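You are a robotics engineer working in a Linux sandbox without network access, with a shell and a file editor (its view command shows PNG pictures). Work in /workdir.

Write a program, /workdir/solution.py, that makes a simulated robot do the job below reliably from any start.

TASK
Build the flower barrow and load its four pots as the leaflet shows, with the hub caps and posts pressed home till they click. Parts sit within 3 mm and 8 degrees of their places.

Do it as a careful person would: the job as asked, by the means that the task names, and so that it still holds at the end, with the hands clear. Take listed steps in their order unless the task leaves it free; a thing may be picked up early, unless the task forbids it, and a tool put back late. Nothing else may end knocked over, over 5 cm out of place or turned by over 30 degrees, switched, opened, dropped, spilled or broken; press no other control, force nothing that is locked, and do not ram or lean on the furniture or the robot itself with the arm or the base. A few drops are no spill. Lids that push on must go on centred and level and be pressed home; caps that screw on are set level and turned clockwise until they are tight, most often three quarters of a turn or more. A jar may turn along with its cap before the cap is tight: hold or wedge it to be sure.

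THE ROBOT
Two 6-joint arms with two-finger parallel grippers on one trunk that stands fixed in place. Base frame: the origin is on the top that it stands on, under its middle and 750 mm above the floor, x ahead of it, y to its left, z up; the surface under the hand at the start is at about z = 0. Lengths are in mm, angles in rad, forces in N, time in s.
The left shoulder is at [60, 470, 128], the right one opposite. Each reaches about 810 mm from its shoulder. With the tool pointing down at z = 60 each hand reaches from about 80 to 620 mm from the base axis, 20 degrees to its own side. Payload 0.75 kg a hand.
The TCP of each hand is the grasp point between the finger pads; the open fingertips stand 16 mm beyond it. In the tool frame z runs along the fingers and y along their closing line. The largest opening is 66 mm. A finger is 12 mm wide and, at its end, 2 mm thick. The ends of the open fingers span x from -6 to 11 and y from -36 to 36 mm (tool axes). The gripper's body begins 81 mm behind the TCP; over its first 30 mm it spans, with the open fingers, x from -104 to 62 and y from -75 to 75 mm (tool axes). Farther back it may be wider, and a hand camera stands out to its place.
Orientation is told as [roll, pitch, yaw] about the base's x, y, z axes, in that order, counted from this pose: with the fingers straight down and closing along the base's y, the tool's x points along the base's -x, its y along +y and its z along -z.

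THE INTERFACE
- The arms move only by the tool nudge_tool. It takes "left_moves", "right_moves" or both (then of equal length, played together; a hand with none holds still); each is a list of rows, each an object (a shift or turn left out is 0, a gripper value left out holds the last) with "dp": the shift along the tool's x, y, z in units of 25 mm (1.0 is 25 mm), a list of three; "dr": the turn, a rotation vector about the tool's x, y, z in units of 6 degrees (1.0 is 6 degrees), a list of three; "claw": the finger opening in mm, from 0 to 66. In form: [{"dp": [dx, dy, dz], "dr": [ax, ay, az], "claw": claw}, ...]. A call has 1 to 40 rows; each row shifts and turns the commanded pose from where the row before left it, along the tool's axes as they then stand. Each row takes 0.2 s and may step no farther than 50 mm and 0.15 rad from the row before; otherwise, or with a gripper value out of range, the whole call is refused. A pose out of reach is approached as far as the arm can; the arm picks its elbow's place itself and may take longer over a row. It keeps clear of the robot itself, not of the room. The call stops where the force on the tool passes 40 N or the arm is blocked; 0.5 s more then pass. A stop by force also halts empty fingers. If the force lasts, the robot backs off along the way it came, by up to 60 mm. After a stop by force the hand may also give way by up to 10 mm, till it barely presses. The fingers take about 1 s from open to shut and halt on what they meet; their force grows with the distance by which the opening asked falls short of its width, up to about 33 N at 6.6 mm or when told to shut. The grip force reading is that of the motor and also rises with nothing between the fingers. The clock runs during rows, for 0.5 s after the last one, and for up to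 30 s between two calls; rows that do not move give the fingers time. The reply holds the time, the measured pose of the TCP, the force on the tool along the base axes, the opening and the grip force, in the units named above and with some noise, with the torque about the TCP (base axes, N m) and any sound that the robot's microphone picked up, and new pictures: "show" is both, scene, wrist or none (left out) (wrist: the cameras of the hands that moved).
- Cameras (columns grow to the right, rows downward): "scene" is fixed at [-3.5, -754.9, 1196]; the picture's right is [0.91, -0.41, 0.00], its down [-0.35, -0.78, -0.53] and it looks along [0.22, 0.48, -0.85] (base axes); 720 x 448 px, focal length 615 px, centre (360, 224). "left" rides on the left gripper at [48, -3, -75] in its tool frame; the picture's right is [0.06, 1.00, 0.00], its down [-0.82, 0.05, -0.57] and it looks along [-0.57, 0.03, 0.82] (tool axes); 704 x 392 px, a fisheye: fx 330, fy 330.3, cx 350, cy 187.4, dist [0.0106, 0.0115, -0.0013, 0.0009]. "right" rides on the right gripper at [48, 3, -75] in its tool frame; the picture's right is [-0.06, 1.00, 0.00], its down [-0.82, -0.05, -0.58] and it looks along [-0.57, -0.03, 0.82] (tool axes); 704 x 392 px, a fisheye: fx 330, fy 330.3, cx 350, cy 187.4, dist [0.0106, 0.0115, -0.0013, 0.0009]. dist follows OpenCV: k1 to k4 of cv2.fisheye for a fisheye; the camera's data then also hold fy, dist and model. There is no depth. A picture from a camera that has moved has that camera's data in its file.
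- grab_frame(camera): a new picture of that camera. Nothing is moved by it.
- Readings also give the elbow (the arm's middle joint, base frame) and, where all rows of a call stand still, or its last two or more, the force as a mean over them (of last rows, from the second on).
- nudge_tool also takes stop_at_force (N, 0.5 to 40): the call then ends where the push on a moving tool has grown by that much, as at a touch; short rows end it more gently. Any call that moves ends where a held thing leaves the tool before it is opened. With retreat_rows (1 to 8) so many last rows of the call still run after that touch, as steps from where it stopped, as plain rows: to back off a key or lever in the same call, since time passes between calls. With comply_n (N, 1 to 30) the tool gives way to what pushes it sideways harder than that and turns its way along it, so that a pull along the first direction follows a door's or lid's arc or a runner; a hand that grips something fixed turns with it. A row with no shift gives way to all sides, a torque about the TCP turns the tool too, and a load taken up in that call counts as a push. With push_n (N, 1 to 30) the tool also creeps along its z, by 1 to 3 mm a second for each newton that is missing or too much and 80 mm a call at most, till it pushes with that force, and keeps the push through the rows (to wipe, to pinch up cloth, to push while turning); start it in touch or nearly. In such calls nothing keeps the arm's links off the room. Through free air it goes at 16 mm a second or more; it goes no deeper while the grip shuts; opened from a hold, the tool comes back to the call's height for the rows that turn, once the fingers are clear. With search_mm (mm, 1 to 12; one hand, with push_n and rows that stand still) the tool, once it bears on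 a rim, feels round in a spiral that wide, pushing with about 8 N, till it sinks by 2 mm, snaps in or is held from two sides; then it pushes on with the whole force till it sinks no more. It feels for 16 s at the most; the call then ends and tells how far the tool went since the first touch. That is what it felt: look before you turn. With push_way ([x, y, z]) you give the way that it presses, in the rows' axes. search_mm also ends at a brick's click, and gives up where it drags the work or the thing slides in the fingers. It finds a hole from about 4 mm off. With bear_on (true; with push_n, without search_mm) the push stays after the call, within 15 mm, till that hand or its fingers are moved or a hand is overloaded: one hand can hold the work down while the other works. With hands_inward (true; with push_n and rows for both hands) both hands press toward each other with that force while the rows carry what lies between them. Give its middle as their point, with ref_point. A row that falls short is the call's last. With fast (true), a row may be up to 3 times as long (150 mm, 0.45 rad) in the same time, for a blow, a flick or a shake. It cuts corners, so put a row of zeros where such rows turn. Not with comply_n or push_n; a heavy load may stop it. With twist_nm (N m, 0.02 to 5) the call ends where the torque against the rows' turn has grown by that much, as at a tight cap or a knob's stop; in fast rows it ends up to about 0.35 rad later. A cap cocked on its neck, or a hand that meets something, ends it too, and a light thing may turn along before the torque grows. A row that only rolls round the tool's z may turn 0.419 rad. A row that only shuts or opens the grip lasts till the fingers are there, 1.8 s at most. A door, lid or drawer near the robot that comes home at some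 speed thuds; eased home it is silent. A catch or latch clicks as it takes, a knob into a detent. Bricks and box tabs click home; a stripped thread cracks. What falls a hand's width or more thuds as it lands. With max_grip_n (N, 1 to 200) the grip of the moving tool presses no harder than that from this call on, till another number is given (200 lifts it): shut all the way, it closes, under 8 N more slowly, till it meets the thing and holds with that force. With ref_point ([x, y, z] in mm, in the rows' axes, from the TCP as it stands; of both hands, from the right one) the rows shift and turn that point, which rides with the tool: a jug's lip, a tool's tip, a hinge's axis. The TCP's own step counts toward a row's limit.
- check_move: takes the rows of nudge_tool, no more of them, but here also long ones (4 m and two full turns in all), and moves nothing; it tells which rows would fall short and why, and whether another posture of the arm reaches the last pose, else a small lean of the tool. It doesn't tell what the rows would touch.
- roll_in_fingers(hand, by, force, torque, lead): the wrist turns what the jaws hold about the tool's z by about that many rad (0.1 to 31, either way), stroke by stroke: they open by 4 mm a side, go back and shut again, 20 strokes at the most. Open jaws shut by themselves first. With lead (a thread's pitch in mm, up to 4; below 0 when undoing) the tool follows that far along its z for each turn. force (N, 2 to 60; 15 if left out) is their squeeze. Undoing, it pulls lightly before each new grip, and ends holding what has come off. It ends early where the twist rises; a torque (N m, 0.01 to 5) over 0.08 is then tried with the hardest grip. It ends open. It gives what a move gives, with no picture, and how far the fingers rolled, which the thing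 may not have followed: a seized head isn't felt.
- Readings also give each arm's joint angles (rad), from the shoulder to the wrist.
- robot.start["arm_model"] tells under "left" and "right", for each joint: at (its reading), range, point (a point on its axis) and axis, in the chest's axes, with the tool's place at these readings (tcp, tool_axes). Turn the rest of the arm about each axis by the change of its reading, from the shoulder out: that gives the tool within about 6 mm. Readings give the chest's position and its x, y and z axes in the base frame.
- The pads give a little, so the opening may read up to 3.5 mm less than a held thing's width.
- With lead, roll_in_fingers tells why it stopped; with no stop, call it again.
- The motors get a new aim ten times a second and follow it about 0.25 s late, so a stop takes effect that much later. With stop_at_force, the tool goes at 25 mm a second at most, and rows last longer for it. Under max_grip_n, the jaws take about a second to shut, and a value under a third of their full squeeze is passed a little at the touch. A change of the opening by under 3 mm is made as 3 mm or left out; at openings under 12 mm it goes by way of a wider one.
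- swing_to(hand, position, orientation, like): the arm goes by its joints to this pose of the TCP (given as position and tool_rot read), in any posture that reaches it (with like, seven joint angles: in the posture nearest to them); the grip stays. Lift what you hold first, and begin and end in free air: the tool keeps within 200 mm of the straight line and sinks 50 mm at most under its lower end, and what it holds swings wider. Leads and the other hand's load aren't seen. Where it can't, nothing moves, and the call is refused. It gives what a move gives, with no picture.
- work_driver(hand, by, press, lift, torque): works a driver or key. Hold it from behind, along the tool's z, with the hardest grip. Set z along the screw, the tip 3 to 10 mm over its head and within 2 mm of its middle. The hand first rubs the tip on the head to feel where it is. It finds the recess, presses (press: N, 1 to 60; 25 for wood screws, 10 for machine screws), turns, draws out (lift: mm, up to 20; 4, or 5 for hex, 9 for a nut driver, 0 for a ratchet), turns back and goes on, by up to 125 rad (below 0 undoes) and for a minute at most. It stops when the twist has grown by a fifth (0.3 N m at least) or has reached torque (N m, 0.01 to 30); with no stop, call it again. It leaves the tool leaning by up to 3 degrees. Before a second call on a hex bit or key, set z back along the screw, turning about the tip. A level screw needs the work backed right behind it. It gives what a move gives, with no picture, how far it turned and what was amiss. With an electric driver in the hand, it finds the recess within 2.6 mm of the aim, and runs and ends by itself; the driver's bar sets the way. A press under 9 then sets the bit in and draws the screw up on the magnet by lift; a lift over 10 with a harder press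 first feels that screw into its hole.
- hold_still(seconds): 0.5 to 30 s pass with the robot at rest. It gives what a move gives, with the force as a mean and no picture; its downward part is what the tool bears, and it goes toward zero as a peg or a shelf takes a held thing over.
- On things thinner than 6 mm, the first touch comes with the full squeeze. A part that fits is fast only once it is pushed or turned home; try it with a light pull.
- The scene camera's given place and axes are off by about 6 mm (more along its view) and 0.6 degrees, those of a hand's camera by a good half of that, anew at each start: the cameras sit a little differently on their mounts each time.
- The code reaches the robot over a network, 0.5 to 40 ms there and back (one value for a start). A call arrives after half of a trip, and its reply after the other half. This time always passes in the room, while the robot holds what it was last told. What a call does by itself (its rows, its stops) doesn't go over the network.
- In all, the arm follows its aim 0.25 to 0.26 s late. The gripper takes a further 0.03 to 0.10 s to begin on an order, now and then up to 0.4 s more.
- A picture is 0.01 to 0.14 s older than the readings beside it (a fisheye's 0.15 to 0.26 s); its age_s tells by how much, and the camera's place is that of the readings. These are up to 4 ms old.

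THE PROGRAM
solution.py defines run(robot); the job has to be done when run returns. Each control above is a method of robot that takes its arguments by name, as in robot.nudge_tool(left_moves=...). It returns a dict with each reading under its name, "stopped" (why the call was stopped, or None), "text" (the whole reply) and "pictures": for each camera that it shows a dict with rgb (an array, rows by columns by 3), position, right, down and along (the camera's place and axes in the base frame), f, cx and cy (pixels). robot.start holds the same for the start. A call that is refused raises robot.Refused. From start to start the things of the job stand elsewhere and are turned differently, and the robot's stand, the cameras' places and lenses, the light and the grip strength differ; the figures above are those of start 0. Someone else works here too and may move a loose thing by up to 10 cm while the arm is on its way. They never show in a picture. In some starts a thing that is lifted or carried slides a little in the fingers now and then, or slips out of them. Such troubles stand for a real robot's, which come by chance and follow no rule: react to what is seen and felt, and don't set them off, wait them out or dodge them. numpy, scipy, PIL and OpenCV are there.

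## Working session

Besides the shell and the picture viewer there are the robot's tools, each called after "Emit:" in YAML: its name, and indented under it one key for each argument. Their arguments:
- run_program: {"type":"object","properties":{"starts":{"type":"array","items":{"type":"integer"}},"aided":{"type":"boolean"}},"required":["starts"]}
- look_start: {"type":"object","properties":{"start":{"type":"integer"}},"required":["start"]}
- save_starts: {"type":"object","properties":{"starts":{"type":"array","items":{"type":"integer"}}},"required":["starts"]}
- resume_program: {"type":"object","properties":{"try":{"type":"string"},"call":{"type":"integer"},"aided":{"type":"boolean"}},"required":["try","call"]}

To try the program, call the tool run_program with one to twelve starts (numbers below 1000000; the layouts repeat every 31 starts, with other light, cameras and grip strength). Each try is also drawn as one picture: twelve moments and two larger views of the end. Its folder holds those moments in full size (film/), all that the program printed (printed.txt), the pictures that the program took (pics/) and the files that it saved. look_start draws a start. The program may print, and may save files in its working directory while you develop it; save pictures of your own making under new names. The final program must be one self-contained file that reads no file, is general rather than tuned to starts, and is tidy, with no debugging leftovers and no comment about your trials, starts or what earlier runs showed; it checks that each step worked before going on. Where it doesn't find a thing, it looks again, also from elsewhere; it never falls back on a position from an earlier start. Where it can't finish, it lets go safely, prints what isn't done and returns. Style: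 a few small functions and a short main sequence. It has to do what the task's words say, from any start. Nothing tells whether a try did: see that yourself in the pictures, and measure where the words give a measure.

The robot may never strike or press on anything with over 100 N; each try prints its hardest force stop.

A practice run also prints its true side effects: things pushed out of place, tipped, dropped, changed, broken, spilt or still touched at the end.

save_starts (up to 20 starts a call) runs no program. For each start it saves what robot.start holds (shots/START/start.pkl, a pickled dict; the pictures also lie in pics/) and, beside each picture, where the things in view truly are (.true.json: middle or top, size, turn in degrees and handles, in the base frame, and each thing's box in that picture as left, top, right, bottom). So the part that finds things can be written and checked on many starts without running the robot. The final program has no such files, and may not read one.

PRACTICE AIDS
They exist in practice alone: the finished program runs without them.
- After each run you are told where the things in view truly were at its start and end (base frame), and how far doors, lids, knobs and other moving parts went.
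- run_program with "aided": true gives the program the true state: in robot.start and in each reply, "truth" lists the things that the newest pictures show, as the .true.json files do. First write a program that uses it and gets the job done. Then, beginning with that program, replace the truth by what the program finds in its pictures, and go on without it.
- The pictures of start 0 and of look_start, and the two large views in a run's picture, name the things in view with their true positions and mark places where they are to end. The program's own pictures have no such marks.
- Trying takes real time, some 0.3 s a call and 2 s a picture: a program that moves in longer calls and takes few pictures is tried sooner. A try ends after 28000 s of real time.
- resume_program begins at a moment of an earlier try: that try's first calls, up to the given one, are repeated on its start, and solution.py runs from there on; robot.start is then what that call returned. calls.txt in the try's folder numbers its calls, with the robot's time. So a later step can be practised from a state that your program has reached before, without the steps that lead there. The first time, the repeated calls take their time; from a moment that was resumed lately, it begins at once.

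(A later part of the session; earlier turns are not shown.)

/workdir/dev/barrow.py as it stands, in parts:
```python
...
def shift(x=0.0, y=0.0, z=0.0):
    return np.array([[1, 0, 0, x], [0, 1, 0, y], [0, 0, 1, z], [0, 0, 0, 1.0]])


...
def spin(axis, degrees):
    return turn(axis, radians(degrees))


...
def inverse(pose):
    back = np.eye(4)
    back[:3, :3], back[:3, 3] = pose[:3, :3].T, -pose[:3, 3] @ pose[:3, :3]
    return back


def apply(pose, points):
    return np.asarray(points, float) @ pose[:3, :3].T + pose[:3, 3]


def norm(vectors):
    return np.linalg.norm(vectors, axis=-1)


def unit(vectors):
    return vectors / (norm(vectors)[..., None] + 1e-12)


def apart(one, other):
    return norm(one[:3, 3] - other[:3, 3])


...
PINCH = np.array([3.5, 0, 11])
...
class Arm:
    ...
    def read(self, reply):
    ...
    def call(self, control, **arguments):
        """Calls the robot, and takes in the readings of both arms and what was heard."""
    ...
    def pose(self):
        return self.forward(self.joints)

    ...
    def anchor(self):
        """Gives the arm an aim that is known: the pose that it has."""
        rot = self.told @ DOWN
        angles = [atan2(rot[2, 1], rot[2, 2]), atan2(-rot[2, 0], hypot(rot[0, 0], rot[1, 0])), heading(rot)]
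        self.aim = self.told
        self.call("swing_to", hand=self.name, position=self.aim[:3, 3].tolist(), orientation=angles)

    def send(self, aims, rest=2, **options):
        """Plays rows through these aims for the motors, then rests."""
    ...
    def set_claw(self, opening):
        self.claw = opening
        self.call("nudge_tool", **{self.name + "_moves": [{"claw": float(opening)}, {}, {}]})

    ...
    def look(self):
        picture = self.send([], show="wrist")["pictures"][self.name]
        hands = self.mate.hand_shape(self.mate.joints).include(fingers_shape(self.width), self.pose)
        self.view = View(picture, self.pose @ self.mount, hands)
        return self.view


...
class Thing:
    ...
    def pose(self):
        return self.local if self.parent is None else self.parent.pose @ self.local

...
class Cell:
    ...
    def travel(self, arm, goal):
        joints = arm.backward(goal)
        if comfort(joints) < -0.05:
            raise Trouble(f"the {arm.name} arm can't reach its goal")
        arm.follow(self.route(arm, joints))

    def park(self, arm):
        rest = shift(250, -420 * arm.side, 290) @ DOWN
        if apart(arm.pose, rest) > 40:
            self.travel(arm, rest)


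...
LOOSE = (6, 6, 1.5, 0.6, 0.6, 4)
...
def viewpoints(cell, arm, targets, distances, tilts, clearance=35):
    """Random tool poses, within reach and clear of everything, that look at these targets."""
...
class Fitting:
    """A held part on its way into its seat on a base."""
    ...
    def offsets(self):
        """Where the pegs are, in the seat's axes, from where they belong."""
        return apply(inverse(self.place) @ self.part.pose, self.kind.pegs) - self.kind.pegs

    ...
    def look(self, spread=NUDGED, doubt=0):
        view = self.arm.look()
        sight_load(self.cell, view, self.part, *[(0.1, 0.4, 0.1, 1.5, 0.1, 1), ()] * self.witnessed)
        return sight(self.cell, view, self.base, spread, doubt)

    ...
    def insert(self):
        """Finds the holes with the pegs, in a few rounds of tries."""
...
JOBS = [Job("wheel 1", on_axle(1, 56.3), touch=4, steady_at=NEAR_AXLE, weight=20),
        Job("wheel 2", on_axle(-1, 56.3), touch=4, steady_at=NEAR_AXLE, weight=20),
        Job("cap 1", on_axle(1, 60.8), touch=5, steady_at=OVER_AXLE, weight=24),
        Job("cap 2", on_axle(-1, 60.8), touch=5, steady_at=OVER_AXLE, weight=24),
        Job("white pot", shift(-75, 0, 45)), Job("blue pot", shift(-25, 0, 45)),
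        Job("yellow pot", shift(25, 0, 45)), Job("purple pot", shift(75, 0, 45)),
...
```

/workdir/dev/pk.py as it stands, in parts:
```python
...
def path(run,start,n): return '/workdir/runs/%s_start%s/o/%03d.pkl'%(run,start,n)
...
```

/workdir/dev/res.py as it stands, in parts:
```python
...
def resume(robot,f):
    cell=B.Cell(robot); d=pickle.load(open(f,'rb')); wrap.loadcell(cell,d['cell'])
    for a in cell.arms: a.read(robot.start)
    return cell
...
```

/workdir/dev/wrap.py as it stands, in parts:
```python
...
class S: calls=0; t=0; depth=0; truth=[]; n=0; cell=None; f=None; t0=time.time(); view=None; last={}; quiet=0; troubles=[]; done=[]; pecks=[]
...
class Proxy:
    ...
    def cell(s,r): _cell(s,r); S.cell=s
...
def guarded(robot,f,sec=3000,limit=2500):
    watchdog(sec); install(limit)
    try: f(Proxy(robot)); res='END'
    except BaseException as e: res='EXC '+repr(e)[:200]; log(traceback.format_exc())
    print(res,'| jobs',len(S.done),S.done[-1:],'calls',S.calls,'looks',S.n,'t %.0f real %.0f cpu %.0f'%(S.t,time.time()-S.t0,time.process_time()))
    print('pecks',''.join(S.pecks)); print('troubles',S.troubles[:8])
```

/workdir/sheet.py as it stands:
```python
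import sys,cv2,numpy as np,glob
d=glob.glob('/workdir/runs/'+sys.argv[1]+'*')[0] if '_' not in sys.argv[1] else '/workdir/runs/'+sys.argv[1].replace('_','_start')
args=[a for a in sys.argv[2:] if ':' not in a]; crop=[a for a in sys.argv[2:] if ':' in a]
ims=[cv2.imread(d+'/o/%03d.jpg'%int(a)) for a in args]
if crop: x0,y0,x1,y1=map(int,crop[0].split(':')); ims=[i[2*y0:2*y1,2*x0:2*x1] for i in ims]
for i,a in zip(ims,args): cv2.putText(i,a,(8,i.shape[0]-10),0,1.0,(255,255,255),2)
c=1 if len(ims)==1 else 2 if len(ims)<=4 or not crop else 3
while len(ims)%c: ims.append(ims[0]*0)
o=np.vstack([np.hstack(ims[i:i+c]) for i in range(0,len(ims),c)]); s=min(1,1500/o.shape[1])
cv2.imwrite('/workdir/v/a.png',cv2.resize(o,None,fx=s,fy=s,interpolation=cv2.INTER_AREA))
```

Emit:
resume_program:
  try: "012_start33"
  call: 293
  aided: true

```text
start 33: the program ran to its end; ended at 867 s after 27 calls; force stops 0; side effects: barrow hub is still touched; barrow wheel is still touched; picture: runs/013_start33/film.png
truly, at the start (base frame, mm): barrow body middle [334.0, -77.0, 27.0], turned -73.0 degrees; pink wheel middle [318.0, 231.0, 37.0], turned -116.0 degrees; picket rail middle [163.0, 261.0, 28.0], turned -116.0 degrees; pink wheel middle [280.0, 154.0, 37.0], turned -116.0 degrees; picket rail middle [203.0, 242.0, 28.0], turned -116.0 degrees; white flower pot middle [237.0, -509.0, 25.0], turned -62.0 degrees; blue flower pot middle [126.0, -108.0, 25.0], turned -173.0 degrees; yellow flower pot middle [210.0, -19.0, 25.0], turned -166.0 degrees; purple flower pot middle [182.0, -305.0, 25.0], turned -29.0 degrees; striped awning middle [395.0, -370.0, 12.0], turned -90.0 degrees; shop sign middle [230.0, 171.0, 28.0], turned -116.0 degrees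; hub cap middle [280.0, -388.0, 8.0], turned -132.0 degrees; awning post middle [277.0, 267.0, 74.0], turned -116.0 degrees; hub cap middle [110.0, -362.0, 8.0], turned -28.0 degrees; awning post middle [253.0, 218.0, 74.0], turned -116.0 degrees; drilled block middle [230.0, 229.0, 10.0], turned -116.0 degrees
truly, at the end (base frame, mm): barrow body middle [225.0, 27.0, 33.0], turned -176.0 degrees; pink wheel middle [297.0, 88.0, 29.0], turned -13.0 degrees; picket rail middle [163.0, 261.0, 28.0], turned -116.0 degrees; pink wheel middle [304.0, -24.0, 45.0], turned 34.0 degrees; picket rail middle [203.0, 242.0, 28.0], turned -116.0 degrees; white flower pot middle [237.0, -509.0, 25.0], turned -62.0 degrees; blue flower pot middle [126.0, -108.0, 25.0], turned -173.0 degrees; yellow flower pot middle [119.0, -213.0, 25.0], turned -160.0 degrees; purple flower pot middle [182.0, -305.0, 25.0], turned -29.0 degrees; striped awning middle [395.0, -370.0, 12.0], turned -90.0 degrees; shop sign middle [230.0, 171.0, 28.0], turned -116.0 degrees; hub cap middle [304.0, -38.0, 47.0], turned -176.0 degrees; awning post middle [277.0, 267.0, 74.0], turned -116.0 degrees; hub cap middle [110.0, -362.0, 8.0], turned -28.0 degrees; awning post middle [253.0, 218.0, 74.0], turned -116.0 degrees; flower barrow leaflet middle [539.0, -53.0, 133.0], turned -90.0 degrees
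.1] tau [ 3.   8.2  2.6  1.1 -1.8 -0. ] F [ 1.  10.2 16.7] at [300.1  -0.   59.6]
r22 r dq [ 10.9 -18.2 -24.4  31.5   2.9  -1. ] tau [ 2.  -3.2 -6.6  2.  -0.2  0. ] F [ -5.1 -16.5  -3.9] at [298.7 -67.5  28.9]
   offsets [[0.5 1.7 0.9]] clicks 0 body [251.1   6.6]
l28 l dq [ 20.9  15.    4.3  17.2 -22.3  -0.4] tau [ 3.4  8.5  2.2  1.3 -2.5 -0. ] F [ 0.7 12.5 17.9] at [300.5  -0.7  59.6]
r28 l dq [ 21.   15.6   3.2  17.6 -19.   -0.4] tau [ 3.7  8.5  2.7  1.5 -2.  -0. ] F [ 2.2 10.9 17.8] at [300.8  -1.1  59.6]
r28 r dq [ 13.5 -17.8 -27.   41.5   3.3  -6.1] tau [ 2.  -3.9 -7.   2.2 -0.1  0. ] F [ -5.1 -16.6  -5.4] at [301.  -65.7  29.4]
   offsets [[0.5 1.1 1.2]] clicks 0 body [251.7   6.8]
l34 l dq [19.7 16.2 -3.  18.8 -6.7 -1. ] tau [ 3.4  6.8  2.5  1.4 -1.2  0. ] F [ 3.2  7.8 13.8] at [298.4  -6.6  60.2]
r34 l dq [18.4 15.  -0.6 16.6 -8.4 -1.8] tau [ 2.8  7.6  2.   1.2 -2.   0. ] F [ 0.3 11.1 15.6] at [297.5  -7.3  60.3]
r34 r dq [ 13.1 -19.4 -30.1  34.3  11.4   0.1] tau [ 1.8 -4.6 -6.4  2.1  0.3  0. ] F [ -3.7 -13.2  -7.5] at [303.4 -61.4  30.4]
   offsets [[0.3 0.6 1.1]] clicks 0 body [251.6   8.9]
l40 l dq [ 21.1  10.    3.6  19.1 -17.4  -2.6] tau [ 2.8  6.8  1.8  1.1 -1.9  0. ] F [ 0.9 10.  14.2] at [296.3  -9.8  60.8]
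r40 l dq [ 15.5   8.6   5.8  17.3 -15.7  -2.8] tau [ 2.5  8.   2.5  1.  -1.8  0. ] F [ 0.5  9.6 16.4] at [293.7 -12.   60.7]
r40 r dq [ 19.  -21.8 -35.7  16.2  17.1  10.9] tau [ 2.1 -5.1 -6.   2.   0.7  0. ] F [ -2.  -11.7  -9.2] at [304.  -55.1  32. ]
   offsets [[-0.1  0.3  0.6]] clicks 0 body [249.7  12.8]
l46 l dq [ 17.3   6.8   5.   13.7 -15.1  -3.4] tau [ 2.2  8.1  3.5  0.9 -1.1 -0. ] F [ 1.7  5.9 16.2] at [291.2 -16.2  61.6]
r46 l dq [ 12.4   7.7   4.8  10.6 -11.7  -1.7] tau [ 2.1  6.4  2.2  0.8 -1.3  0. ] F [ 0.9  7.1 12.9] at [288.6 -18.2  62.1]
r46 r dq [ 20.9 -29.1 -26.6  24.2  12.1  11.5] tau [ 2.9 -5.5 -6.   2.1  0.8 -0. ] F [ -0.4 -12.  -10.1] at [303.6 -45.8  33.3]
   offsets [[ 0.5 -1.7 -7.8]] clicks 0 body [249.7  12.8]
l52 l dq [ 12.2   6.4   1.1  13.  -13.   -3.3] tau [ 1.   5.6  1.6  0.4 -1.4 -0. ] F [-1.1  6.6 11.6] at [285.7 -21.2  62.3]
r52 l dq [ -6.5  -7.2   3.9  -2.1 -10.7  -2.3] tau [-1.4  1.8  0.5 -0.5 -0.5  0. ] F [-3.1  0.8  3.9] at [273.9 -26.8  56. ]
r52 r dq [ 14.3 -49.3   2.9  16.8   0.4  -7.1] tau [ 2.4 -2.1  0.1  0.2  1.5  0. ] F [ 6.5  1.1 -5.2] at [303.2 -35.9  46.9]
   offsets [[  1.1 -15.7 -17.3]] clicks 0 body [249.7  12.8]
END | jobs 0 [] calls 27 looks 9 t 867 real 882 cpu 3
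pecks 
troubles []
```

```bash
cd /workdir; head -16 runs/013_start33/printed.txt | cut -c1-170; cat > solution.py <<'E'
import sys; sys.path.insert(0,'/workdir/dev')
import wrap, barrow as B, res, numpy as np
from barrow import *
def builtin(arm,force,n=8,**k):
    way=unit(force)@arm.aim[:3,:3]
    o=arm.call('nudge_tool',**{arm.name+'_moves':[{}]*n},push_n=float(norm(force)),push_way=way.tolist(),**k)
    ex=[l for l in o['text'].split('\n') if not l.startswith(('left_','right_','t:','chest'))]
    print('  t',o['t'],'L',o['left_force'],apply(C.left.pose,PINCH),'R',o['right_force'],apply(C.right.pose,PINCH),ex)
def main(robot):
    global C
    C=cell=res.resume(robot,'/workdir/runs/012_start33/o/068.pkl'); L,R=cell.left,cell.right
    job=JOBS[2]; f=Fitting(cell,R,job); f.look(); way=f.inward*[1,1,0]
    builtin(L,-24*Z-9*way,15,bear_on=True)
    for force in (8,12,15,18,21,24,27):
        print(force); builtin(R,force*way,10,comply_n=2)
        f.look(); print('   offsets',f.offsets(),'clicks',cell.clicks,'body',cell['body'].pose[:2,3])
        if cell.clicks or norm(wrap.force(R))>33: break
def run(robot): wrap.guarded(robot,main,600,100)
E
```

```text
0 l dq [  5.8   2.8   7.6   3.3 -11.8   1.4] tau [ 0.7  5.4  2.5  0.3 -0.6 -0. ] F [ 0.2  2.6 10.8] at [298.8  -2.2  59.8]
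0 r dq [  2.1 -37.8   0.2   9.4  -2.5  -0.3] tau [ 0.2 -2.4 -1.7  0.5  0.2  0. ] F [ 0.  -0.4 -5.5] at [294.7 -73.5  29.4]
w24 l dq [ 7.2 11.4  4.9  7.8  0.4 -1.8] tau [ 1.1  6.9  3.6  0.5 -0.3  0. ] F [ 1.3  2.1 13.3] at [298.7  -2.2  59.8]
w32 l dq [ 6.4 52.  26.5  3.3 -2.4 -0.8] tau [ 0.9 18.3 11.4  0.5  0.9 -0. ] F [ 4.  -3.9 34.5] at [298.8  -2.2  59.7]
l10 l dq [ 5.5 35.1 18.4  5.8 -2.5  0. ] tau [ 0.8 10.7  5.9  0.4 -0.1 -0. ] F [ 1.   1.4 20.3] at [298.7  -2.3  59.8]
r10 l dq [ 5.2 34.6 19.3  7.6 -5.2 -0.6] tau [ 1.  10.7  5.7  0.4 -0.2 -0.1] F [ 0.9  2.3 20.3] at [298.7  -1.8  59.8]
r10 r dq [  3.6 -20.1  -4.7  29.   -9.9  -6.8] tau [-0.4 -2.2 -3.   0.8 -0.5  0. ] F [-3.2 -4.1 -3.7] at [294.8 -70.3  29. ]
   offsets [[0.7 1.9 1.5]] clicks 0 body [249.3   6.1]
l16 l dq [ 5.  33.4 21.3  8.8 -7.7 -3. ] tau [ 1.3 11.5  6.2  0.5 -0.1 -0.1] F [ 1.5  2.3 21.8] at [298.8  -1.7  59.8]
r16 l dq [ 7.8 35.5 17.8  7.2 -7.6 -1.9] tau [ 1.2 13.9  8.2  0.5  0.2 -0. ] F [ 2.9 -0.8 26.6] at [299.5  -0.5  59.9]
r16 r dq [  6.5 -16.6  -4.5  36.6  -3.   -7.6] tau [ 1.2 -1.9 -3.8  1.2 -0.1  0. ] F [-2.7 -9.4 -2.4] at [296.4 -68.6  28.8]
   offsets [[0.7 2.3 1.1]] clicks 0 body [249.9   6.7]
l22 l dq [ 13.1  18.    6.4  13.4 -15.9  -1.5] tau [ 2.2  8.5  2.9  0.9 -1.7 -0. ] F [-0.2  9.3 17.3] at [299.5  -0.4  59.9]
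r22 l dq [ 15.3  17.7   5.8  11.2 -15.5   0.1] tau [ 3.   8.2  2.6  1.1 -1.8 -0. ] F [ 1.  10.2 16.7] at [300.1  -0.   59.6]
r22 r dq [ 10.9 -18.2 -24.4  31.5   2.9  -1. ] tau [ 2.  -3.2 -6.6  2.  -0.2  0. ] F [ -5.1 -16.5  -3.9] at [298.7 -67.5  28.9]
   offsets [[0.5 1.7 0.9]] clicks 0 body [251.1   6.6]
```

Emit:
resume_program:
  try: "012_start33"
  call: 293
  aided: true

```text
start 33: the program ran to its end; ended at 863 s after 16 calls; force stops 0; side effects: barrow body is still touched; barrow hub is still touched; barrow wheel is still touched; picture: runs/014_start33/film.png
truly, at the start (base frame, mm): barrow body middle [334.0, -77.0, 27.0], turned -73.0 degrees; pink wheel middle [318.0, 231.0, 37.0], turned -116.0 degrees; picket rail middle [163.0, 261.0, 28.0], turned -116.0 degrees; pink wheel middle [280.0, 154.0, 37.0], turned -116.0 degrees; picket rail middle [203.0, 242.0, 28.0], turned -116.0 degrees; white flower pot middle [237.0, -509.0, 25.0], turned -62.0 degrees; blue flower pot middle [126.0, -108.0, 25.0], turned -173.0 degrees; yellow flower pot middle [210.0, -19.0, 25.0], turned -166.0 degrees; purple flower pot middle [182.0, -305.0, 25.0], turned -29.0 degrees; striped awning middle [395.0, -370.0, 12.0], turned -90.0 degrees; shop sign middle [230.0, 171.0, 28.0], turned -116.0 degrees; hub cap middle [280.0, -388.0, 8.0], turned -132.0 degrees; awning post middle [277.0, 267.0, 74.0], turned -116.0 degrees; hub cap middle [110.0, -362.0, 8.0], turned -28.0 degrees; awning post middle [253.0, 218.0, 74.0], turned -116.0 degrees; drilled block middle [230.0, 229.0, 10.0], turned -116.0 degrees
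truly, at the end (base frame, mm): barrow body middle [234.0, 5.0, 27.0], turned 174.0 degrees; pink wheel middle [316.0, 52.0, 29.0], turned -6.0 degrees; picket rail middle [163.0, 261.0, 28.0], turned -116.0 degrees; pink wheel middle [304.0, -59.0, 29.0], turned -7.0 degrees; picket rail middle [203.0, 242.0, 28.0], turned -116.0 degrees; white flower pot middle [237.0, -509.0, 25.0], turned -62.0 degrees; blue flower pot middle [126.0, -108.0, 25.0], turned -173.0 degrees; yellow flower pot middle [119.0, -213.0, 25.0], turned -160.0 degrees; purple flower pot middle [182.0, -305.0, 25.0], turned -29.0 degrees; striped awning middle [395.0, -370.0, 12.0], turned -90.0 degrees; shop sign middle [230.0, 171.0, 28.0], turned -116.0 degrees; hub cap middle [302.0, -71.0, 30.0], turned 175.0 degrees; awning post middle [277.0, 267.0, 74.0], turned -116.0 degrees; hub cap middle [110.0, -362.0, 8.0], turned -28.0 degrees; awning post middle [253.0, 218.0, 74.0], turned -116.0 degrees; flower barrow leaflet middle [539.0, -53.0, 133.0], turned -90.0 degrees
  t 837.5 L [-6.0, 17.2, 23.8] [300.4  -8.3  59.7] R [0.4, -4.6, -5.3] [295.4 -74.9  28.9] ["left joints allow a turn about the tool's z of: [5.411, -0.524]"]
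8
  t 840.1 L [-5.2, 16.6, 23.7] [300.7  -8.7  59.7] R [-4.2, -11.9, -2.8] [296.1 -74.8  29. ] ["right joints allow a turn about the tool's z of: [1.222, -4.887]"]
   offsets [[-0.9  2.5  5.4]] clicks 0 body [249.5   5.4]
12
  t 843.8 L [-4.9, 17.4, 24.4] [301.3  -9.   59.8] R [-1.3, -13.8, -2.2] [296.9 -73.6  28.5] ["right joints allow a turn about the tool's z of: [1.222, -4.887]"]
   offsets [[-1.7  2.5  4.2]] clicks 0 body [249.5   5.4]
15
  t 847.5 L [-4.9, 17.2, 26.4] [301.7  -9.1  59.8] R [-2.6, -17.0, -0.2] [297.5 -73.3  28.5] ["right joints allow a turn about the tool's z of: [1.222, -4.887]"]
   offsets [[-2.3  2.4  4.1]] clicks 0 body [249.5   5.4]
18
  t 851.0 L [-3.9, 15.5, 25.2] [302.1  -9.   59.7] R [-5.1, -19.3, 0.0] [298.1 -73.1  28.4] ["right joints allow a turn about the tool's z of: [1.047, -4.887]"]
   offsets [[-2.9  2.   3.7]] clicks 0 body [249.5   5.4]
21
  t 854.6 L [-3.8, 16.2, 26.0] [302.6  -8.8  59.7] R [-5.1, -23.8, 0.5] [298.9 -72.6  28.5] ["right joints allow a turn about the tool's z of: [1.047, -4.887]"]
   offsets [[-3.6  1.8  3.1]] clicks 0 body [249.5   5.4]
24
  t 858.1 L [-1.0, 13.5, 26.3] [303.1  -8.2  59.5] R [-7.1, -28.7, 3.4] [299.7 -71.7  28.5] ["right joints allow a turn about the tool's z of: [1.047, -3.142]"]
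   offsets [[-0.3  1.9 -0.3]] clicks 0 body [252.    1.9]
27
  t 861.7 L [-2.5, 15.1, 25.6] [303.9  -7.3  59.7] R [-6.8, -29.6, 2.7] [301.  -70.5  28.4] ["right joints allow a turn about the tool's z of: [1.047, -3.142]"]
   offsets [[ 0.6  2.1 -0.4]] clicks 0 body [253.8   2.7]
END | jobs 0 [] calls 16 looks 8 t 863 real 55 cpu 2
pecks 
troubles []
```

```bash
cd /workdir; ls -t v pics | head -40; cat dev/leaf3.py; grep -h -B12 -A6 "heard" runs/011_*/log.txt | cut -c1-170 | head -70
```

```text
v:
a.png
m24.png
m18.png
m12.png
m6.png
m0.png
b.png

pics:
from pk import *
out=[]
for s in (7,8):
  ims=[]
  for f in sorted(glob.glob(f'/workdir/runs/011_start{s}/o/*.pkl'))[20:]:
    cell,arm,view,d=load(f); withhands(cell,arm,view); L=cell['leaflet']
    u,v=np.meshgrid(np.arange(230,-230,-.5),np.arange(310,-15,-.5)); v=v/297.4
    P=B.apply(L.pose,np.dstack([135*v,u,265*v])); e=view.pose[:3,3]; c=P[::10,::10].reshape(-1,3)
    ok=view.shows(view.project(c))&(cell.cover(view,[L]).cast(e,B.unit(c-e),3)[0]>B.norm(c-e))
    ims.append((ok.mean(),B.sample(view.rgb,view.project(P))))
  ims.sort(key=lambda x:-x[0])
  for _,im in ims[:2]:
    im=im[...,::-1].astype(np.uint8).copy()
    for y in range(-200,201,50): cv2.line(im,((230-y)*2,0),((230-y)*2,14),(0,0,255)); cv2.line(im,((230-y)*2,636),((230-y)*2,650),(0,0,255))
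    for z in range(0,301,50): cv2.line(im,(0,(310-z)*2),(14,(310-z)*2),(0,0,255))
    cv2.rectangle(im,(40,25),(880,620),(255,0,0)); out.append(im)
cv2.imwrite('/workdir/v/a.png',np.vstack([np.hstack(out[:2]),np.hstack(out[2:])]))
  86  231.1     sight_load post 1 q 0.92 n 90 moved [-0.2 -0.   0.3 -0.1 -0.1 -0. ]  [est-true [-2.8  0.4  0.7] yaw -0.4 tilt 0.3/1]
  86  231.1     search body q 0.97 n 258 moved [-0.3  0.  -0.1  0.1 -0.  -0.1]  [est-true [-1.9  0.3 -0.5] yaw -0.2 tilt 0.2/0]
  86  231.1        -> look True offsets [-0.3 -0.6 14.9]
  87  232.6     move l 1 to [338.8  10.7 130.8] err [ 0.2 -0.3  1.5] rot [-0.2  0.  -0.2] F [ 0.1 -0.5  1.3] w 10.6 
  88  234.7     move l 5 to [338.8  10.7 126.3] err [-0.1 -0.1 -4.5] rot [ 0.2  0.2 -0.3] F [-0.2  0.4  7. ] w 10.6 push [ 0. -0. -7.]
  88  234.7        offsets [-0.1 -0.4  1.5]
  89  235.6     LOOK #26 left
  89  235.6     sight_load post 1 q 0.91 n 89 moved [ 0.2  0.1  0.   0.1 -0.2  0. ]  [est-true [-2.2 -0.   0.4] yaw 0.0 tilt 0.2/0]
  89  235.6     search body q 0.96 n 232 moved [-0.   0.3 -0.2  0.2 -0.1  0. ]  [est-true [-1.9  0.  -0.7] yaw -0.2 tilt 0.4/0]
  89  235.6        -> look True offsets [-0.1 -0.4  1.9]
  89  235.6        -> peck True offsets [-0.1 -0.4  1.9]
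  89  235.6   push_home (10, 15, 20, 25, 30) [-0. -0.]
  90  237.2     !! None heard: snap
  90  237.2     move l 2 to [338.6  10.8 119.9] err [-0.  -0.7  0.1] rot [-0.  -0.1 -0.4] F [ 2.3 -3.7 10.6] w 10.6 push [  0.   -0.1 -10. ]
  90  237.2        offsets [ 0.8 -0.5  0.1]
  91  238.8     move l 2 to [338.4  10.  119.9] err [-0.1  0.2 -0.2] rot [-0.2 -0.  -0.3] F [ 1.3 -0.6 10.7] w 10.6 push [  0.   -0.1 -15. ]
  91  238.8        offsets [ 0.6 -0.4 -0.2]
  92  240.1     move l 1 to [338.6  10.1 119.9] err [-0.1  1.1 -4.6] rot [ 0.   0.4 -0.4] F [ 2.9 -3.7 15.7] w 10.6 push [  0.   -0.1 -20. ]
  92  240.1        offsets [-1.  -0.6 -4.5]
--
 118  293.0     sight_load post 2 q 0.86 n 82 moved [-0.  -0.1  0.4 -0.1 -0.2  0. ]  [est-true [-2.7 -0.1  1.8] yaw 0.2 tilt 0.4/0]
 118  293.0     search body q 0.87 n 111 moved [0.2 0.2 0.4 0.1 0.1 0. ]  [est-true [-2.2 -0.7  0.8] yaw 0.4 tilt 0.7/0]
 118  293.0        -> look True offsets [-0.1  0.9 12.6]
 119  294.4     move l 1 to [121.2  10.  127.9] err [-0.6  0.  -0.8] rot [ 0.  -0.  -0.4] F [ 1.1 -5.2  0.5] w 10.6 
 120  296.6     move l 5 to [121.3  10.  123.4] err [ 0.2  1.9 -3.3] rot [0.3 0.3 0. ] F [ 0.4 -2.5  9.7] w 10.6 push [ 0.1 -0.1 -7. ]
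 120  296.6        offsets [-1.8 -1.6  2.7]
 121  297.5     LOOK #32 left
 121  297.5     sight_load post 2 q 0.85 n 82 moved [-0.  0.  0. -0.  0. -0.]  [est-true [-2.7  0.7  1.7] yaw 0.4 tilt 0.5/1]
 121  297.5     search body q 0.93 n 124 moved [-0.1 -1.2  0.1  0.1  0.2 -0.3]  [est-true [-2.2  0.6  0.8] yaw 0.0 tilt 0.9/0]
 121  297.5        -> look True offsets [-0.7 -0.3  2.9]
 121  297.5        -> peck True offsets [-0.7 -0.3  2.9]
 121  297.5   push_home (10, 15, 20, 25, 30) [-0. -0.]
 122  299.1     !! None heard: snap
 122  299.1     move l 2 to [121.2  12.6 117.1] err [ 0.1 -0.2  0.6] rot [-0.4 -0.4  0.2] F [ 0.9 -4.7 15.2] w 10.6 push [  0.1  -0.1 -10. ]
 122  299.1        offsets [-0.1  0.4  0.5]
 123  300.6     move l 2 to [121.3  11.7 117.1] err [-0.1  1.3  0.5] rot [-0.2 -0.3  0.3] F [ 0.1 -2.1 10.1] w 10.6 push [  0.2  -0.2 -15. ]
 123  300.6        offsets [-0.6 -0.4  0.5]
 124  302.1     move l 2 to [121.1  12.7 117.1] err [ 0.1  0.6 -2. ] rot [-0.1 -0.1  0.1] F [ 0.4 -3.2 12.1] w 10.6 push [  0.2  -0.2 -20. ]
 124  302.1        offsets [-1.  -0.8 -2. ]
--
 153  360.6     LOOK #38 right
 153  360.6     sight_load awning q 0.84 n 351 moved [-0.8 -0.   0.1 -0.1  3.2 -0.1]  [est-true [-3.2 -0.5  0.4] yaw 0.2 tilt 3.1/3]
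 153  360.6     search body q 0.00 n 0 moved [0. 0. 0. 0. 0. 0.]  [est-true [-1.5 -2.9  1.8] yaw 2.5 tilt 0.6/0]
 153  360.6        -> look False offsets [-0.8 -1.8 -1.6] [-0.4 -0.6 11.6]
 154  362.4     move r 3 to [227.6   0.5 173.9] err [1.  1.2 2.1] rot [ 0.4 -0.   0.2] F [ 0.6  2.1 -1.2] w 58.1 
 154  362.4        -> peck False offsets [ 1.  1. 18.] [ 1.   1.5 18.2]
 154  362.4   peck 7 [0.3 0.3]
 155  363.7     move r 1 to [227.9   0.8 172.9] err [-0.4 -0.2 -2. ] rot [-0.1  0.   0.1] F [ 0.4 -0.1  0.4] w 58.1 
 156  364.6     LOOK #39 right
 156  364.6     sight_load awning q 0.87 n 368 moved [-0.1 -0.  -0.  -0.  -0.   0. ]  [est-true [-2.8 -0.4  0.2] yaw 0.4 tilt 0.6/1]
 156  364.6     search body q 0.00 n 0 moved [0. 0. 0. 0. 0. 0.]  [est-true [-1.5 -2.9  1.8] yaw 2.5 tilt 0.6/0]
 156  364.6        -> look False offsets [-0.3 -0.2 12.8] [-0.3  0.1 12.7]
 157  366.9     !! None heard: pop
 157  366.9     move r 5 to [228.1   0.8 166.9] err [ 0.7 -0.2 -4.2] rot [-0.6 -0.1 -0. ] F [ 0.1  2.5 12. ] w 58.1 push [ 0.   0.1 -7. ]
 157  366.9        offsets [ 1.  -0.   4.5] [1.  0.4 5. ]
 158  367.8     LOOK #40 right
 158  367.8     sight_load awning q 0.87 n 350 moved [-0.6 -0.   0.2 -0.   3.3  0. ]  [est-true [-2.4 -0.2  0.4] yaw 0.4 tilt 3.1/3]
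 158  367.8     search body q 0.00 n 0 moved [0. 0. 0. 0. 0. 0.]  [est-true [-1.5 -2.9  1.8] yaw 2.5 tilt 0.6/0]
 158  367.8        -> look False offsets [ 0.9 -0.1 -1.5] [ 1.3  0.4 11.4]
 159  369.7     !! None heard: snap
 159  369.7     move r 3 to [228.1   0.7 173.8] err [-0.5  0.2  0. ] rot [-0.  -0.2 -0.1] F [ 0.9  4.1 -0.5] w 58.1 
 159  369.7        -> peck False offsets [-0.2  0.6 15.7] [-0.2  0.3 16.4]
 159  369.7   peck 7 [-0.6  0.6]
 160  370.6     LOOK #41 right
 160  370.6     sight_load awning q 0.88 n 354 moved [0. 0. 0. 0. 0. 0.]  [est-true [-2.8 -0.   0.7] yaw 0.6 tilt 0.5/0]
 160  370.6     search body q 0.00 n 0 moved [0. 0. 0. 0. 0. 0.]  [est-true [-2.5 -2.9  1.8] yaw 2.5 tilt 0.6/0]
--
  68  205.1     search body q 0.87 n 97 moved [ 0.  -0.2  0.2 -0.   0.  -0. ]  [est-true [-1.7  1.7  1.1] yaw 0.5 tilt 0.2/0]
  68  205.1        -> look True offsets [ 1.4  0.7 12. ]
  69  206.6     move l 1 to [136.5 -62.8 130.3] err [1.3 0.2 0.1] rot [-0.2 -0.3 -0.2] F [ 1.2 -5.9  0.5] w 10.5 
```

View /workdir/runs/014_start33/film.png

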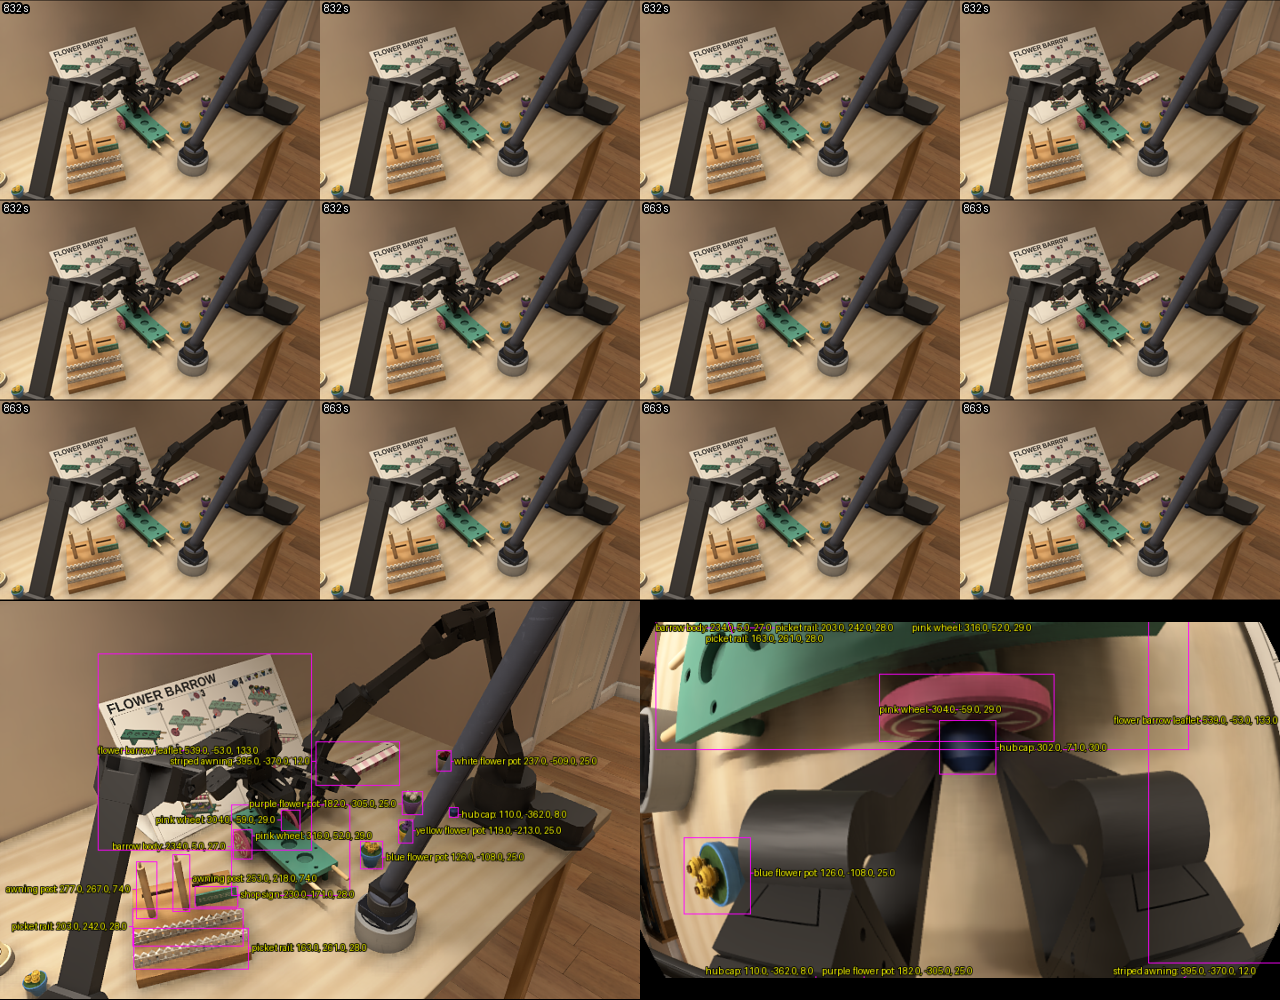

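```bash
cd /workdir; grep '!!' runs/014_start33/log.txt runs/013_start33/log.txt | cut -c1-200; cat > solution.py <<'E'
import sys; sys.path.insert(0,'/workdir/dev')
import wrap, barrow as B, res, numpy as np, cv2
from barrow import *
def builtin(arm,force,n=8,**k):
    way=unit(force)@arm.aim[:3,:3]
    o=arm.call('nudge_tool',**{arm.name+'_moves':[{}]*n},push_n=float(norm(force)),push_way=way.tolist(),**k)
    ex=[l for l in o['text'].split('\n') if not l.startswith(('left','right','t:','chest'))]
    print('  t',o['t'],'L',o['left_force'],'R',o['right_force'],ex)
def rel():
    T={n:[x for x in wrap.S.truth if n in x['name']] for n in('barrow body','hub cap','pink wheel')}
    b=T['barrow body'][0]; P=inverse(shift(*b['centre'][:2])@spin('z',b['yaw'])@shift(-21))
    return [apply(P,x['centre']) for n in('hub cap','pink wheel') for x in T[n] if norm(apply(P,x['centre']))<120]
def main(robot):
    global C
    C=cell=res.resume(robot,'/workdir/runs/012_start33/o/068.pkl'); L,R=cell.left,cell.right
    job=JOBS[2]; f=Fitting(cell,R,job); f.look(); way=f.inward*[1,1,0]
    builtin(L,-24*Z,15,bear_on=True); f.look(LOOSE,10)
    def step(d):
        o=R.send([shift(*way*d)@R.aim]); f.look(LOOSE)
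        print(d,'F %.1f'%(wrap.force(R)@way),'off',f.offsets()[0],*rel(),[l for l in o['text'].split('\n') if not l.startswith(('left','right','t:','chest'))])
    for d in [3]*7+[-5]*2+[-3]*7: step(d)
    R.set_claw(30); R.send([shift(z=60)@R.aim@shift(z=-30)]); R.anchor(); R.set_claw(66)
    L.send([shift(z=80)@L.aim]); L.anchor(); L.set_claw(66); cell.park(L); cell.park(R)
    lf=cell['leaflet']
    for i,(y,up) in enumerate(((0,200),(-70,200),(70,200))):
        t=apply(lf.pose,(135/297*up,y,265/297*up)); best=None
        for arm in cell.arms:
            for tool in viewpoints(cell,arm,[t]*3000,(130,200),(20,75),15):
                s=((tool@arm.mount)[:3,2]@(lf.pose[:3,:3]@unit(np.array([265,0,-135.]))))-apart(tool@arm.mount,shift(*t))/500
                if best is None or s>best[0]: best=(s,arm,tool)
        _,arm,tool=best; cell.park(arm.mate); cell.travel(arm,tool); arm.look()
def run(robot): wrap.guarded(robot,main,600,150)
E
```

```text
(no output)
```

Emit:
resume_program:
  try: "012_start33"
  call: 293
  aided: true

```text
start 33: the program ran to its end; ended at 908 s after 50 calls; force stops 0; side effects: none; picture: runs/015_start33/film.png
truly, at the start (base frame, mm): barrow body middle [334.0, -77.0, 27.0], turned -73.0 degrees; pink wheel middle [318.0, 231.0, 37.0], turned -116.0 degrees; picket rail middle [163.0, 261.0, 28.0], turned -116.0 degrees; pink wheel middle [280.0, 154.0, 37.0], turned -116.0 degrees; picket rail middle [203.0, 242.0, 28.0], turned -116.0 degrees; white flower pot middle [237.0, -509.0, 25.0], turned -62.0 degrees; blue flower pot middle [126.0, -108.0, 25.0], turned -173.0 degrees; yellow flower pot middle [210.0, -19.0, 25.0], turned -166.0 degrees; purple flower pot middle [182.0, -305.0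, 25.0], turned -29.0 degrees; striped awning middle [395.0, -370.0, 12.0], turned -90.0 degrees; shop sign middle [230.0, 171.0, 28.0], turned -116.0 degrees; hub cap middle [280.0, -388.0, 8.0], turned -132.0 degrees; awning post middle [277.0, 267.0, 74.0], turned -116.0 degrees; hub cap middle [110.0, -362.0, 8.0], turned -28.0 degrees; awning post middle [253.0, 218.0, 74.0], turned -116.0 degrees; drilled block middle [230.0, 229.0, 10.0], turned -116.0 degrees
truly, at the end (base frame, mm): barrow body middle [230.0, 9.0, 27.0], turned 173.0 degrees; pink wheel middle [313.0, 55.0, 29.0], turned -7.0 degrees; picket rail middle [163.0, 261.0, 28.0], turned -116.0 degrees; pink wheel middle [299.0, -57.0, 29.0], turned -9.0 degrees; picket rail middle [203.0, 242.0, 28.0], turned -116.0 degrees; white flower pot middle [237.0, -509.0, 25.0], turned -62.0 degrees; blue flower pot middle [126.0, -108.0, 25.0], turned -173.0 degrees; yellow flower pot middle [119.0, -213.0, 25.0], turned -160.0 degrees; purple flower pot middle [182.0, -305.0, 25.0], turned -29.0 degrees; striped awning middle [395.0, -370.0, 12.0], turned -90.0 degrees; shop sign middle [230.0, 171.0, 28.0], turned -116.0 degrees; hub cap middle [278.0, -108.0, 9.0], turned 147.0 degrees; awning post middle [277.0, 267.0, 74.0], turned -116.0 degrees; hub cap middle [110.0, -362.0, 8.0], turned -28.0 degrees; awning post middle [253.0, 218.0, 74.0], turned -116.0 degrees; flower barrow leaflet middle [539.0, -53.0, 133.0], turned -90.0 degrees
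  t 837.5 L [-1.7, 5.8, 25.7] R [0.8, -2.0, -6.3] []
3 F -4.5 off [1.  2.3 4.2] [-55.8  72.   31. ] [-54.8 -57.1  29. ] [-55.4  54.9  29. ] []
3 F -7.9 off [1.  2.4 4.1] [-55.8  72.   31. ] [-54.8 -57.1  29. ] [-55.4  54.9  29. ] []
3 F -13.3 off [1.  2.8 2.3] [-54.3  71.4  31. ] [-54.8 -55.7  29. ] [-54.4  56.2  29. ] []
3 F -15.7 off [1.  2.8 1.4] [-55.1  70.2  31. ] [-54.8 -55.7  29. ] [-55.4  56.1  29. ] []
3 F -18.8 off [0.7 1.3 0.4] [-53.8  70.6  30. ] [-54.6 -55.2  29. ] [-54.4  57.4  29. ] []
3 F -23.2 off [ 0.7  1.6 -0.2] [-54.7  69.5  30. ] [-54.6 -55.2  29. ] [-55.3  56.3  29. ] []
3 F -25.8 off [-0.4  1.8 -1.7] [-55.5  67.4  30. ] [-54.4 -57.2  29. ] [-55.2  55.3  29. ] []
-5 F -16.2 off [-0.5  1.8 -2. ] [-55.6  68.4  30. ] [-54.5 -56.2  29. ] [-55.3  56.3  29. ] []
-5 F -5.6 off [0.  2.5 0.2] [-55.6  68.4  30. ] [-54.5 -56.2  29. ] [-55.3  56.3  29. ] []
-3 F 1.0 off [0.3 2.4 0.5] [-54.7  69.5  30. ] [-55.5 -56.3  29. ] [-55.3  56.3  29. ] []
-3 F 4.2 off [0.4 2.5 1.2] [-54.7  69.5  30. ] [-55.6 -55.3  29. ] [-54.3  56.4  30. ] []
-3 F 4.9 off [2.4 2.4 3.7] [-55.   69.3  30. ] [-55.8 -55.8  29. ] [-55.5  57.1  29. ] []
-3 F 3.5 off [2.7 2.3 5.9] [-55.5  70.   30. ] [-54.9 -56.1  29. ] [-55.5  55.9  29. ] []
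-3 F 6.3 off [2.8 2.  8.6] [-55.9  73.   31. ] [-54.9 -56.1  29. ] [-55.5  55.9  29. ] []
-3 F 1.7 off [ 5.6  0.6 11.9] [-53.2  75.4  32. ] [-54.8 -57.1  29. ] [-55.4  54.9  29. ] []
-3 F 2.4 off [ 5.7 -0.3 14.7] [-53.6  78.4  33. ] [-54.8 -57.1  29. ] [-55.5  55.9  29. ] []
END | jobs 0 [] calls 50 looks 21 t 908 real 108 cpu 6
pecks 
troubles []
```

```bash
cd /workdir; ls runs/015_start33/o | tail -4; python sheet.py 015_33 19
```

```text
020.jpg
020.pkl
021.jpg
021.pkl
```

View /workdir/v/a.png

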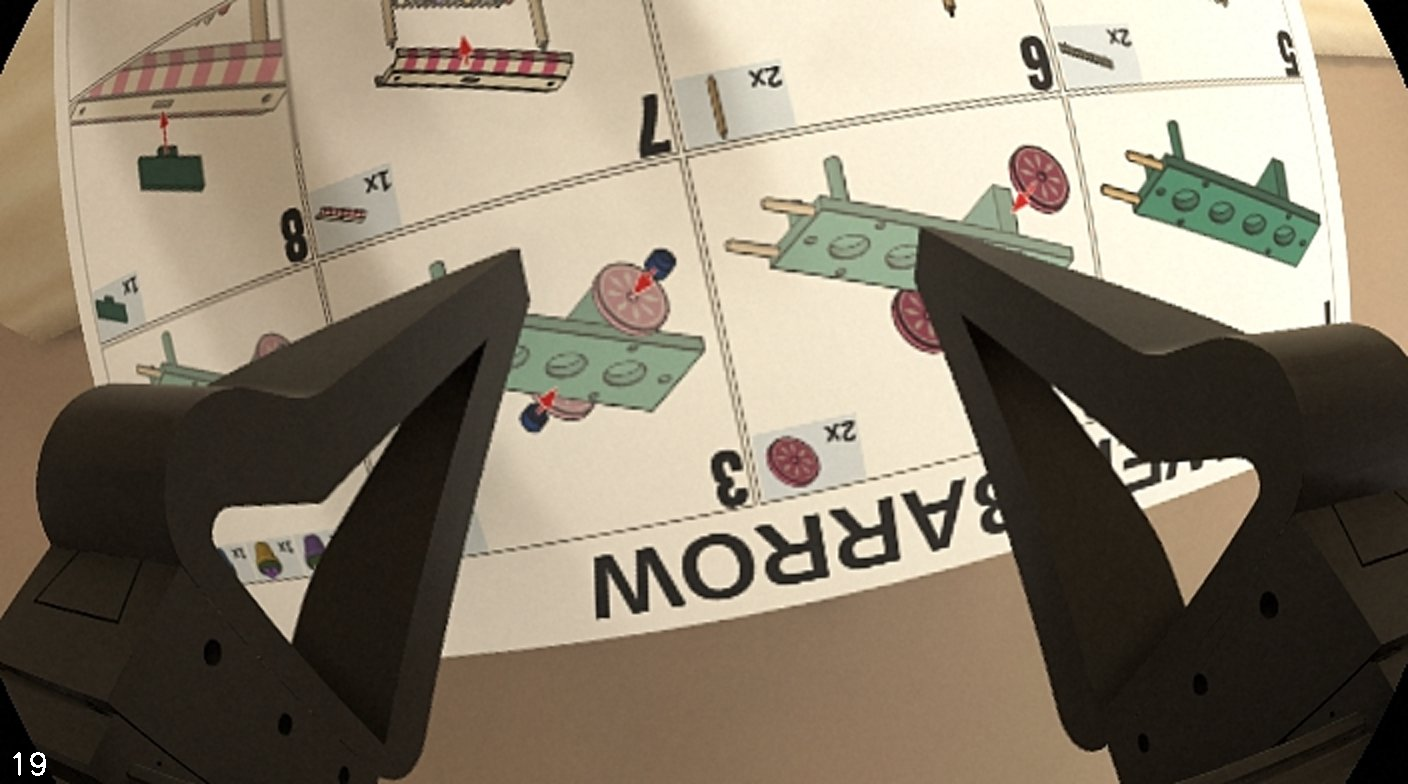

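```bash
cd /workdir; python - <<'E'
import cv2,numpy as np
a=[cv2.imread('runs/015_start33/o/%03d.jpg'%n)[::-1,::-1] for n in (20,21)]
cv2.imwrite('v/a.png',np.vstack(a))
E
```

```text
(no output)
```

View /workdir/v/a.png

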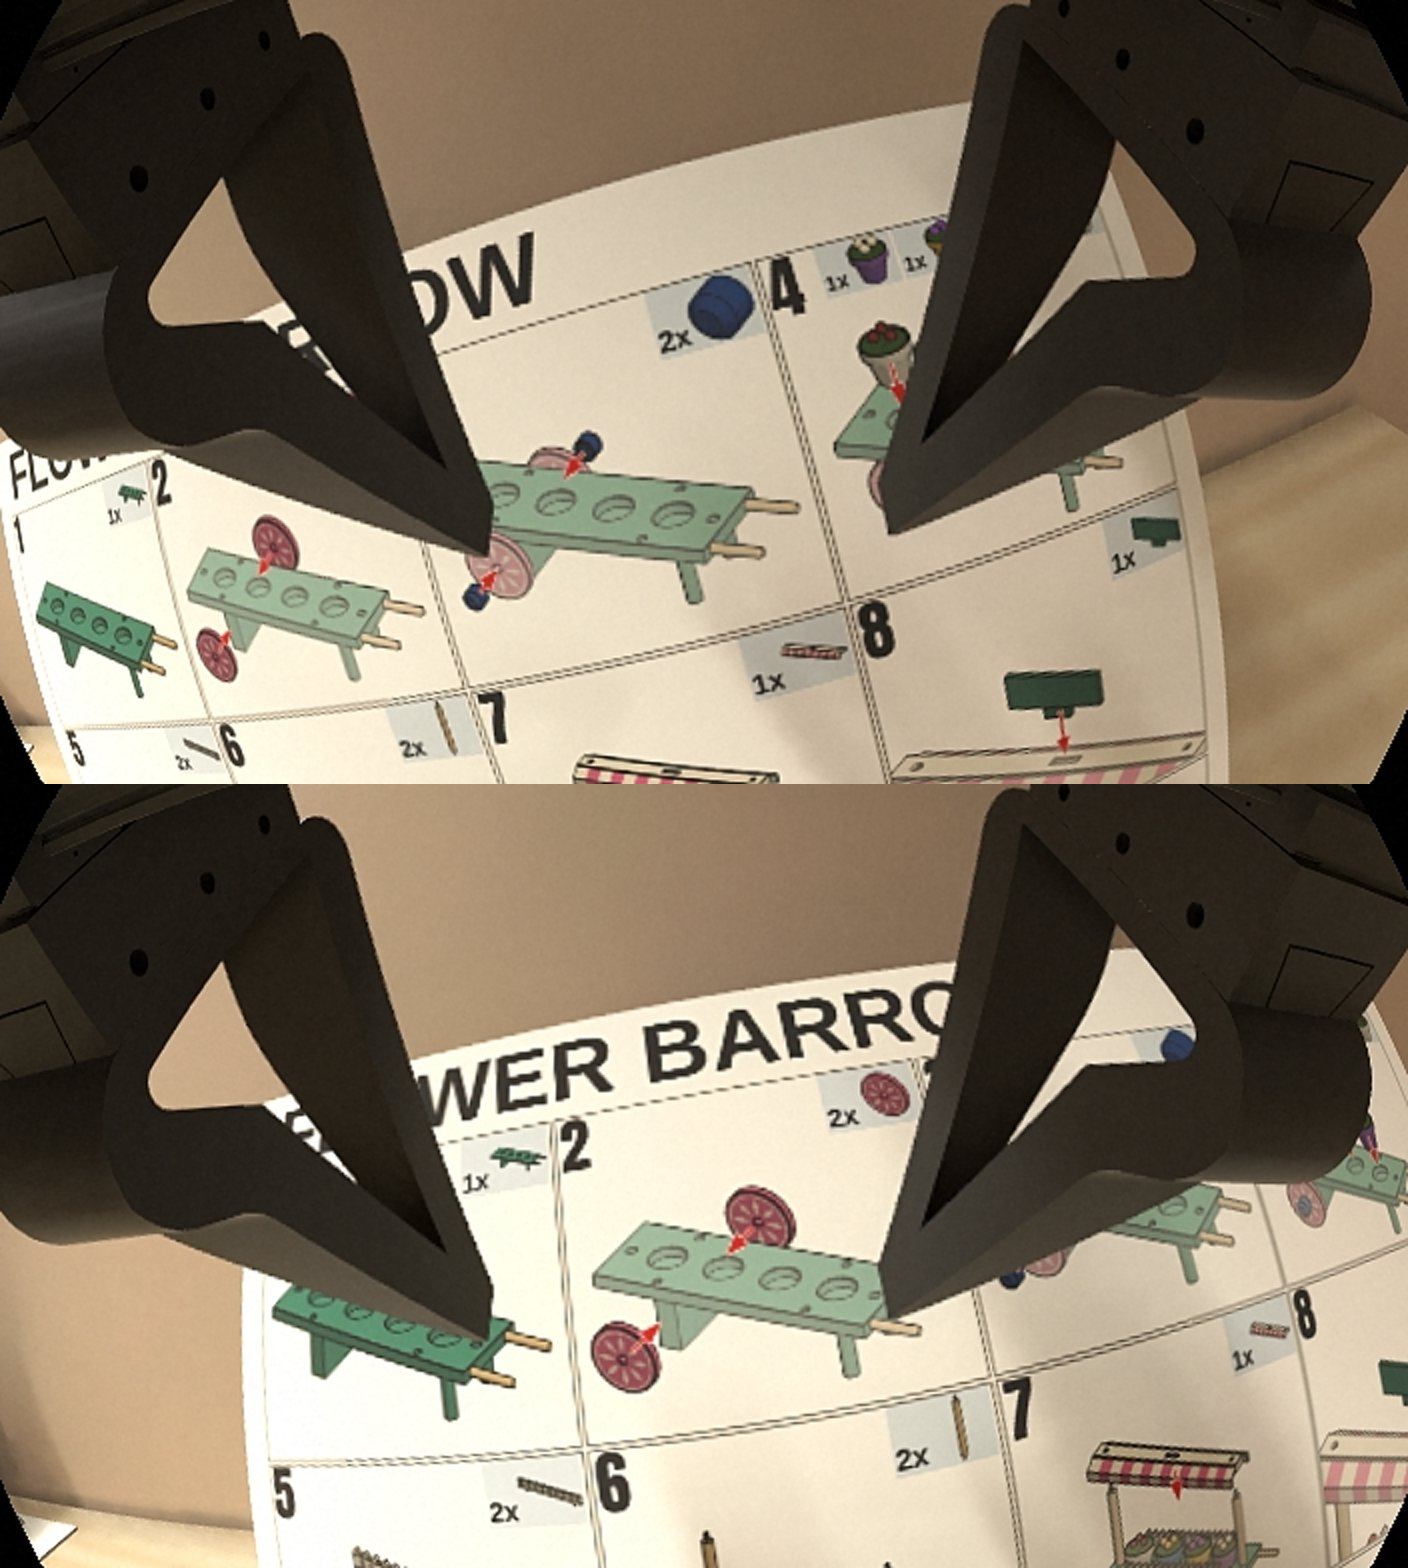

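```bash
cd /workdir; python - <<'E'
s=open('solution.py').read()
i=s.index("    for d in [3]*7"); 
s=s[:i]+'''    for d in [3]*4+[-6]: step(d)
    R.set_claw(26); R.send([shift(*way*-7)@R.aim]); R.send([shift(*way*1.5)@R.aim]); f.look(LOOSE); R.set_claw(0); print('regrip',R.width,apply(inverse(f.place)@R.pose,PINCH))
    for d in [3]*9:
        step(d)
        if cell.clicks: break
    print(apply(inverse(f.place)@R.pose,PINCH))
def run(robot): wrap.guarded(robot,main,600,150)
'''
open('solution.py','w').write(s)
E
```

```text
(no output)
```

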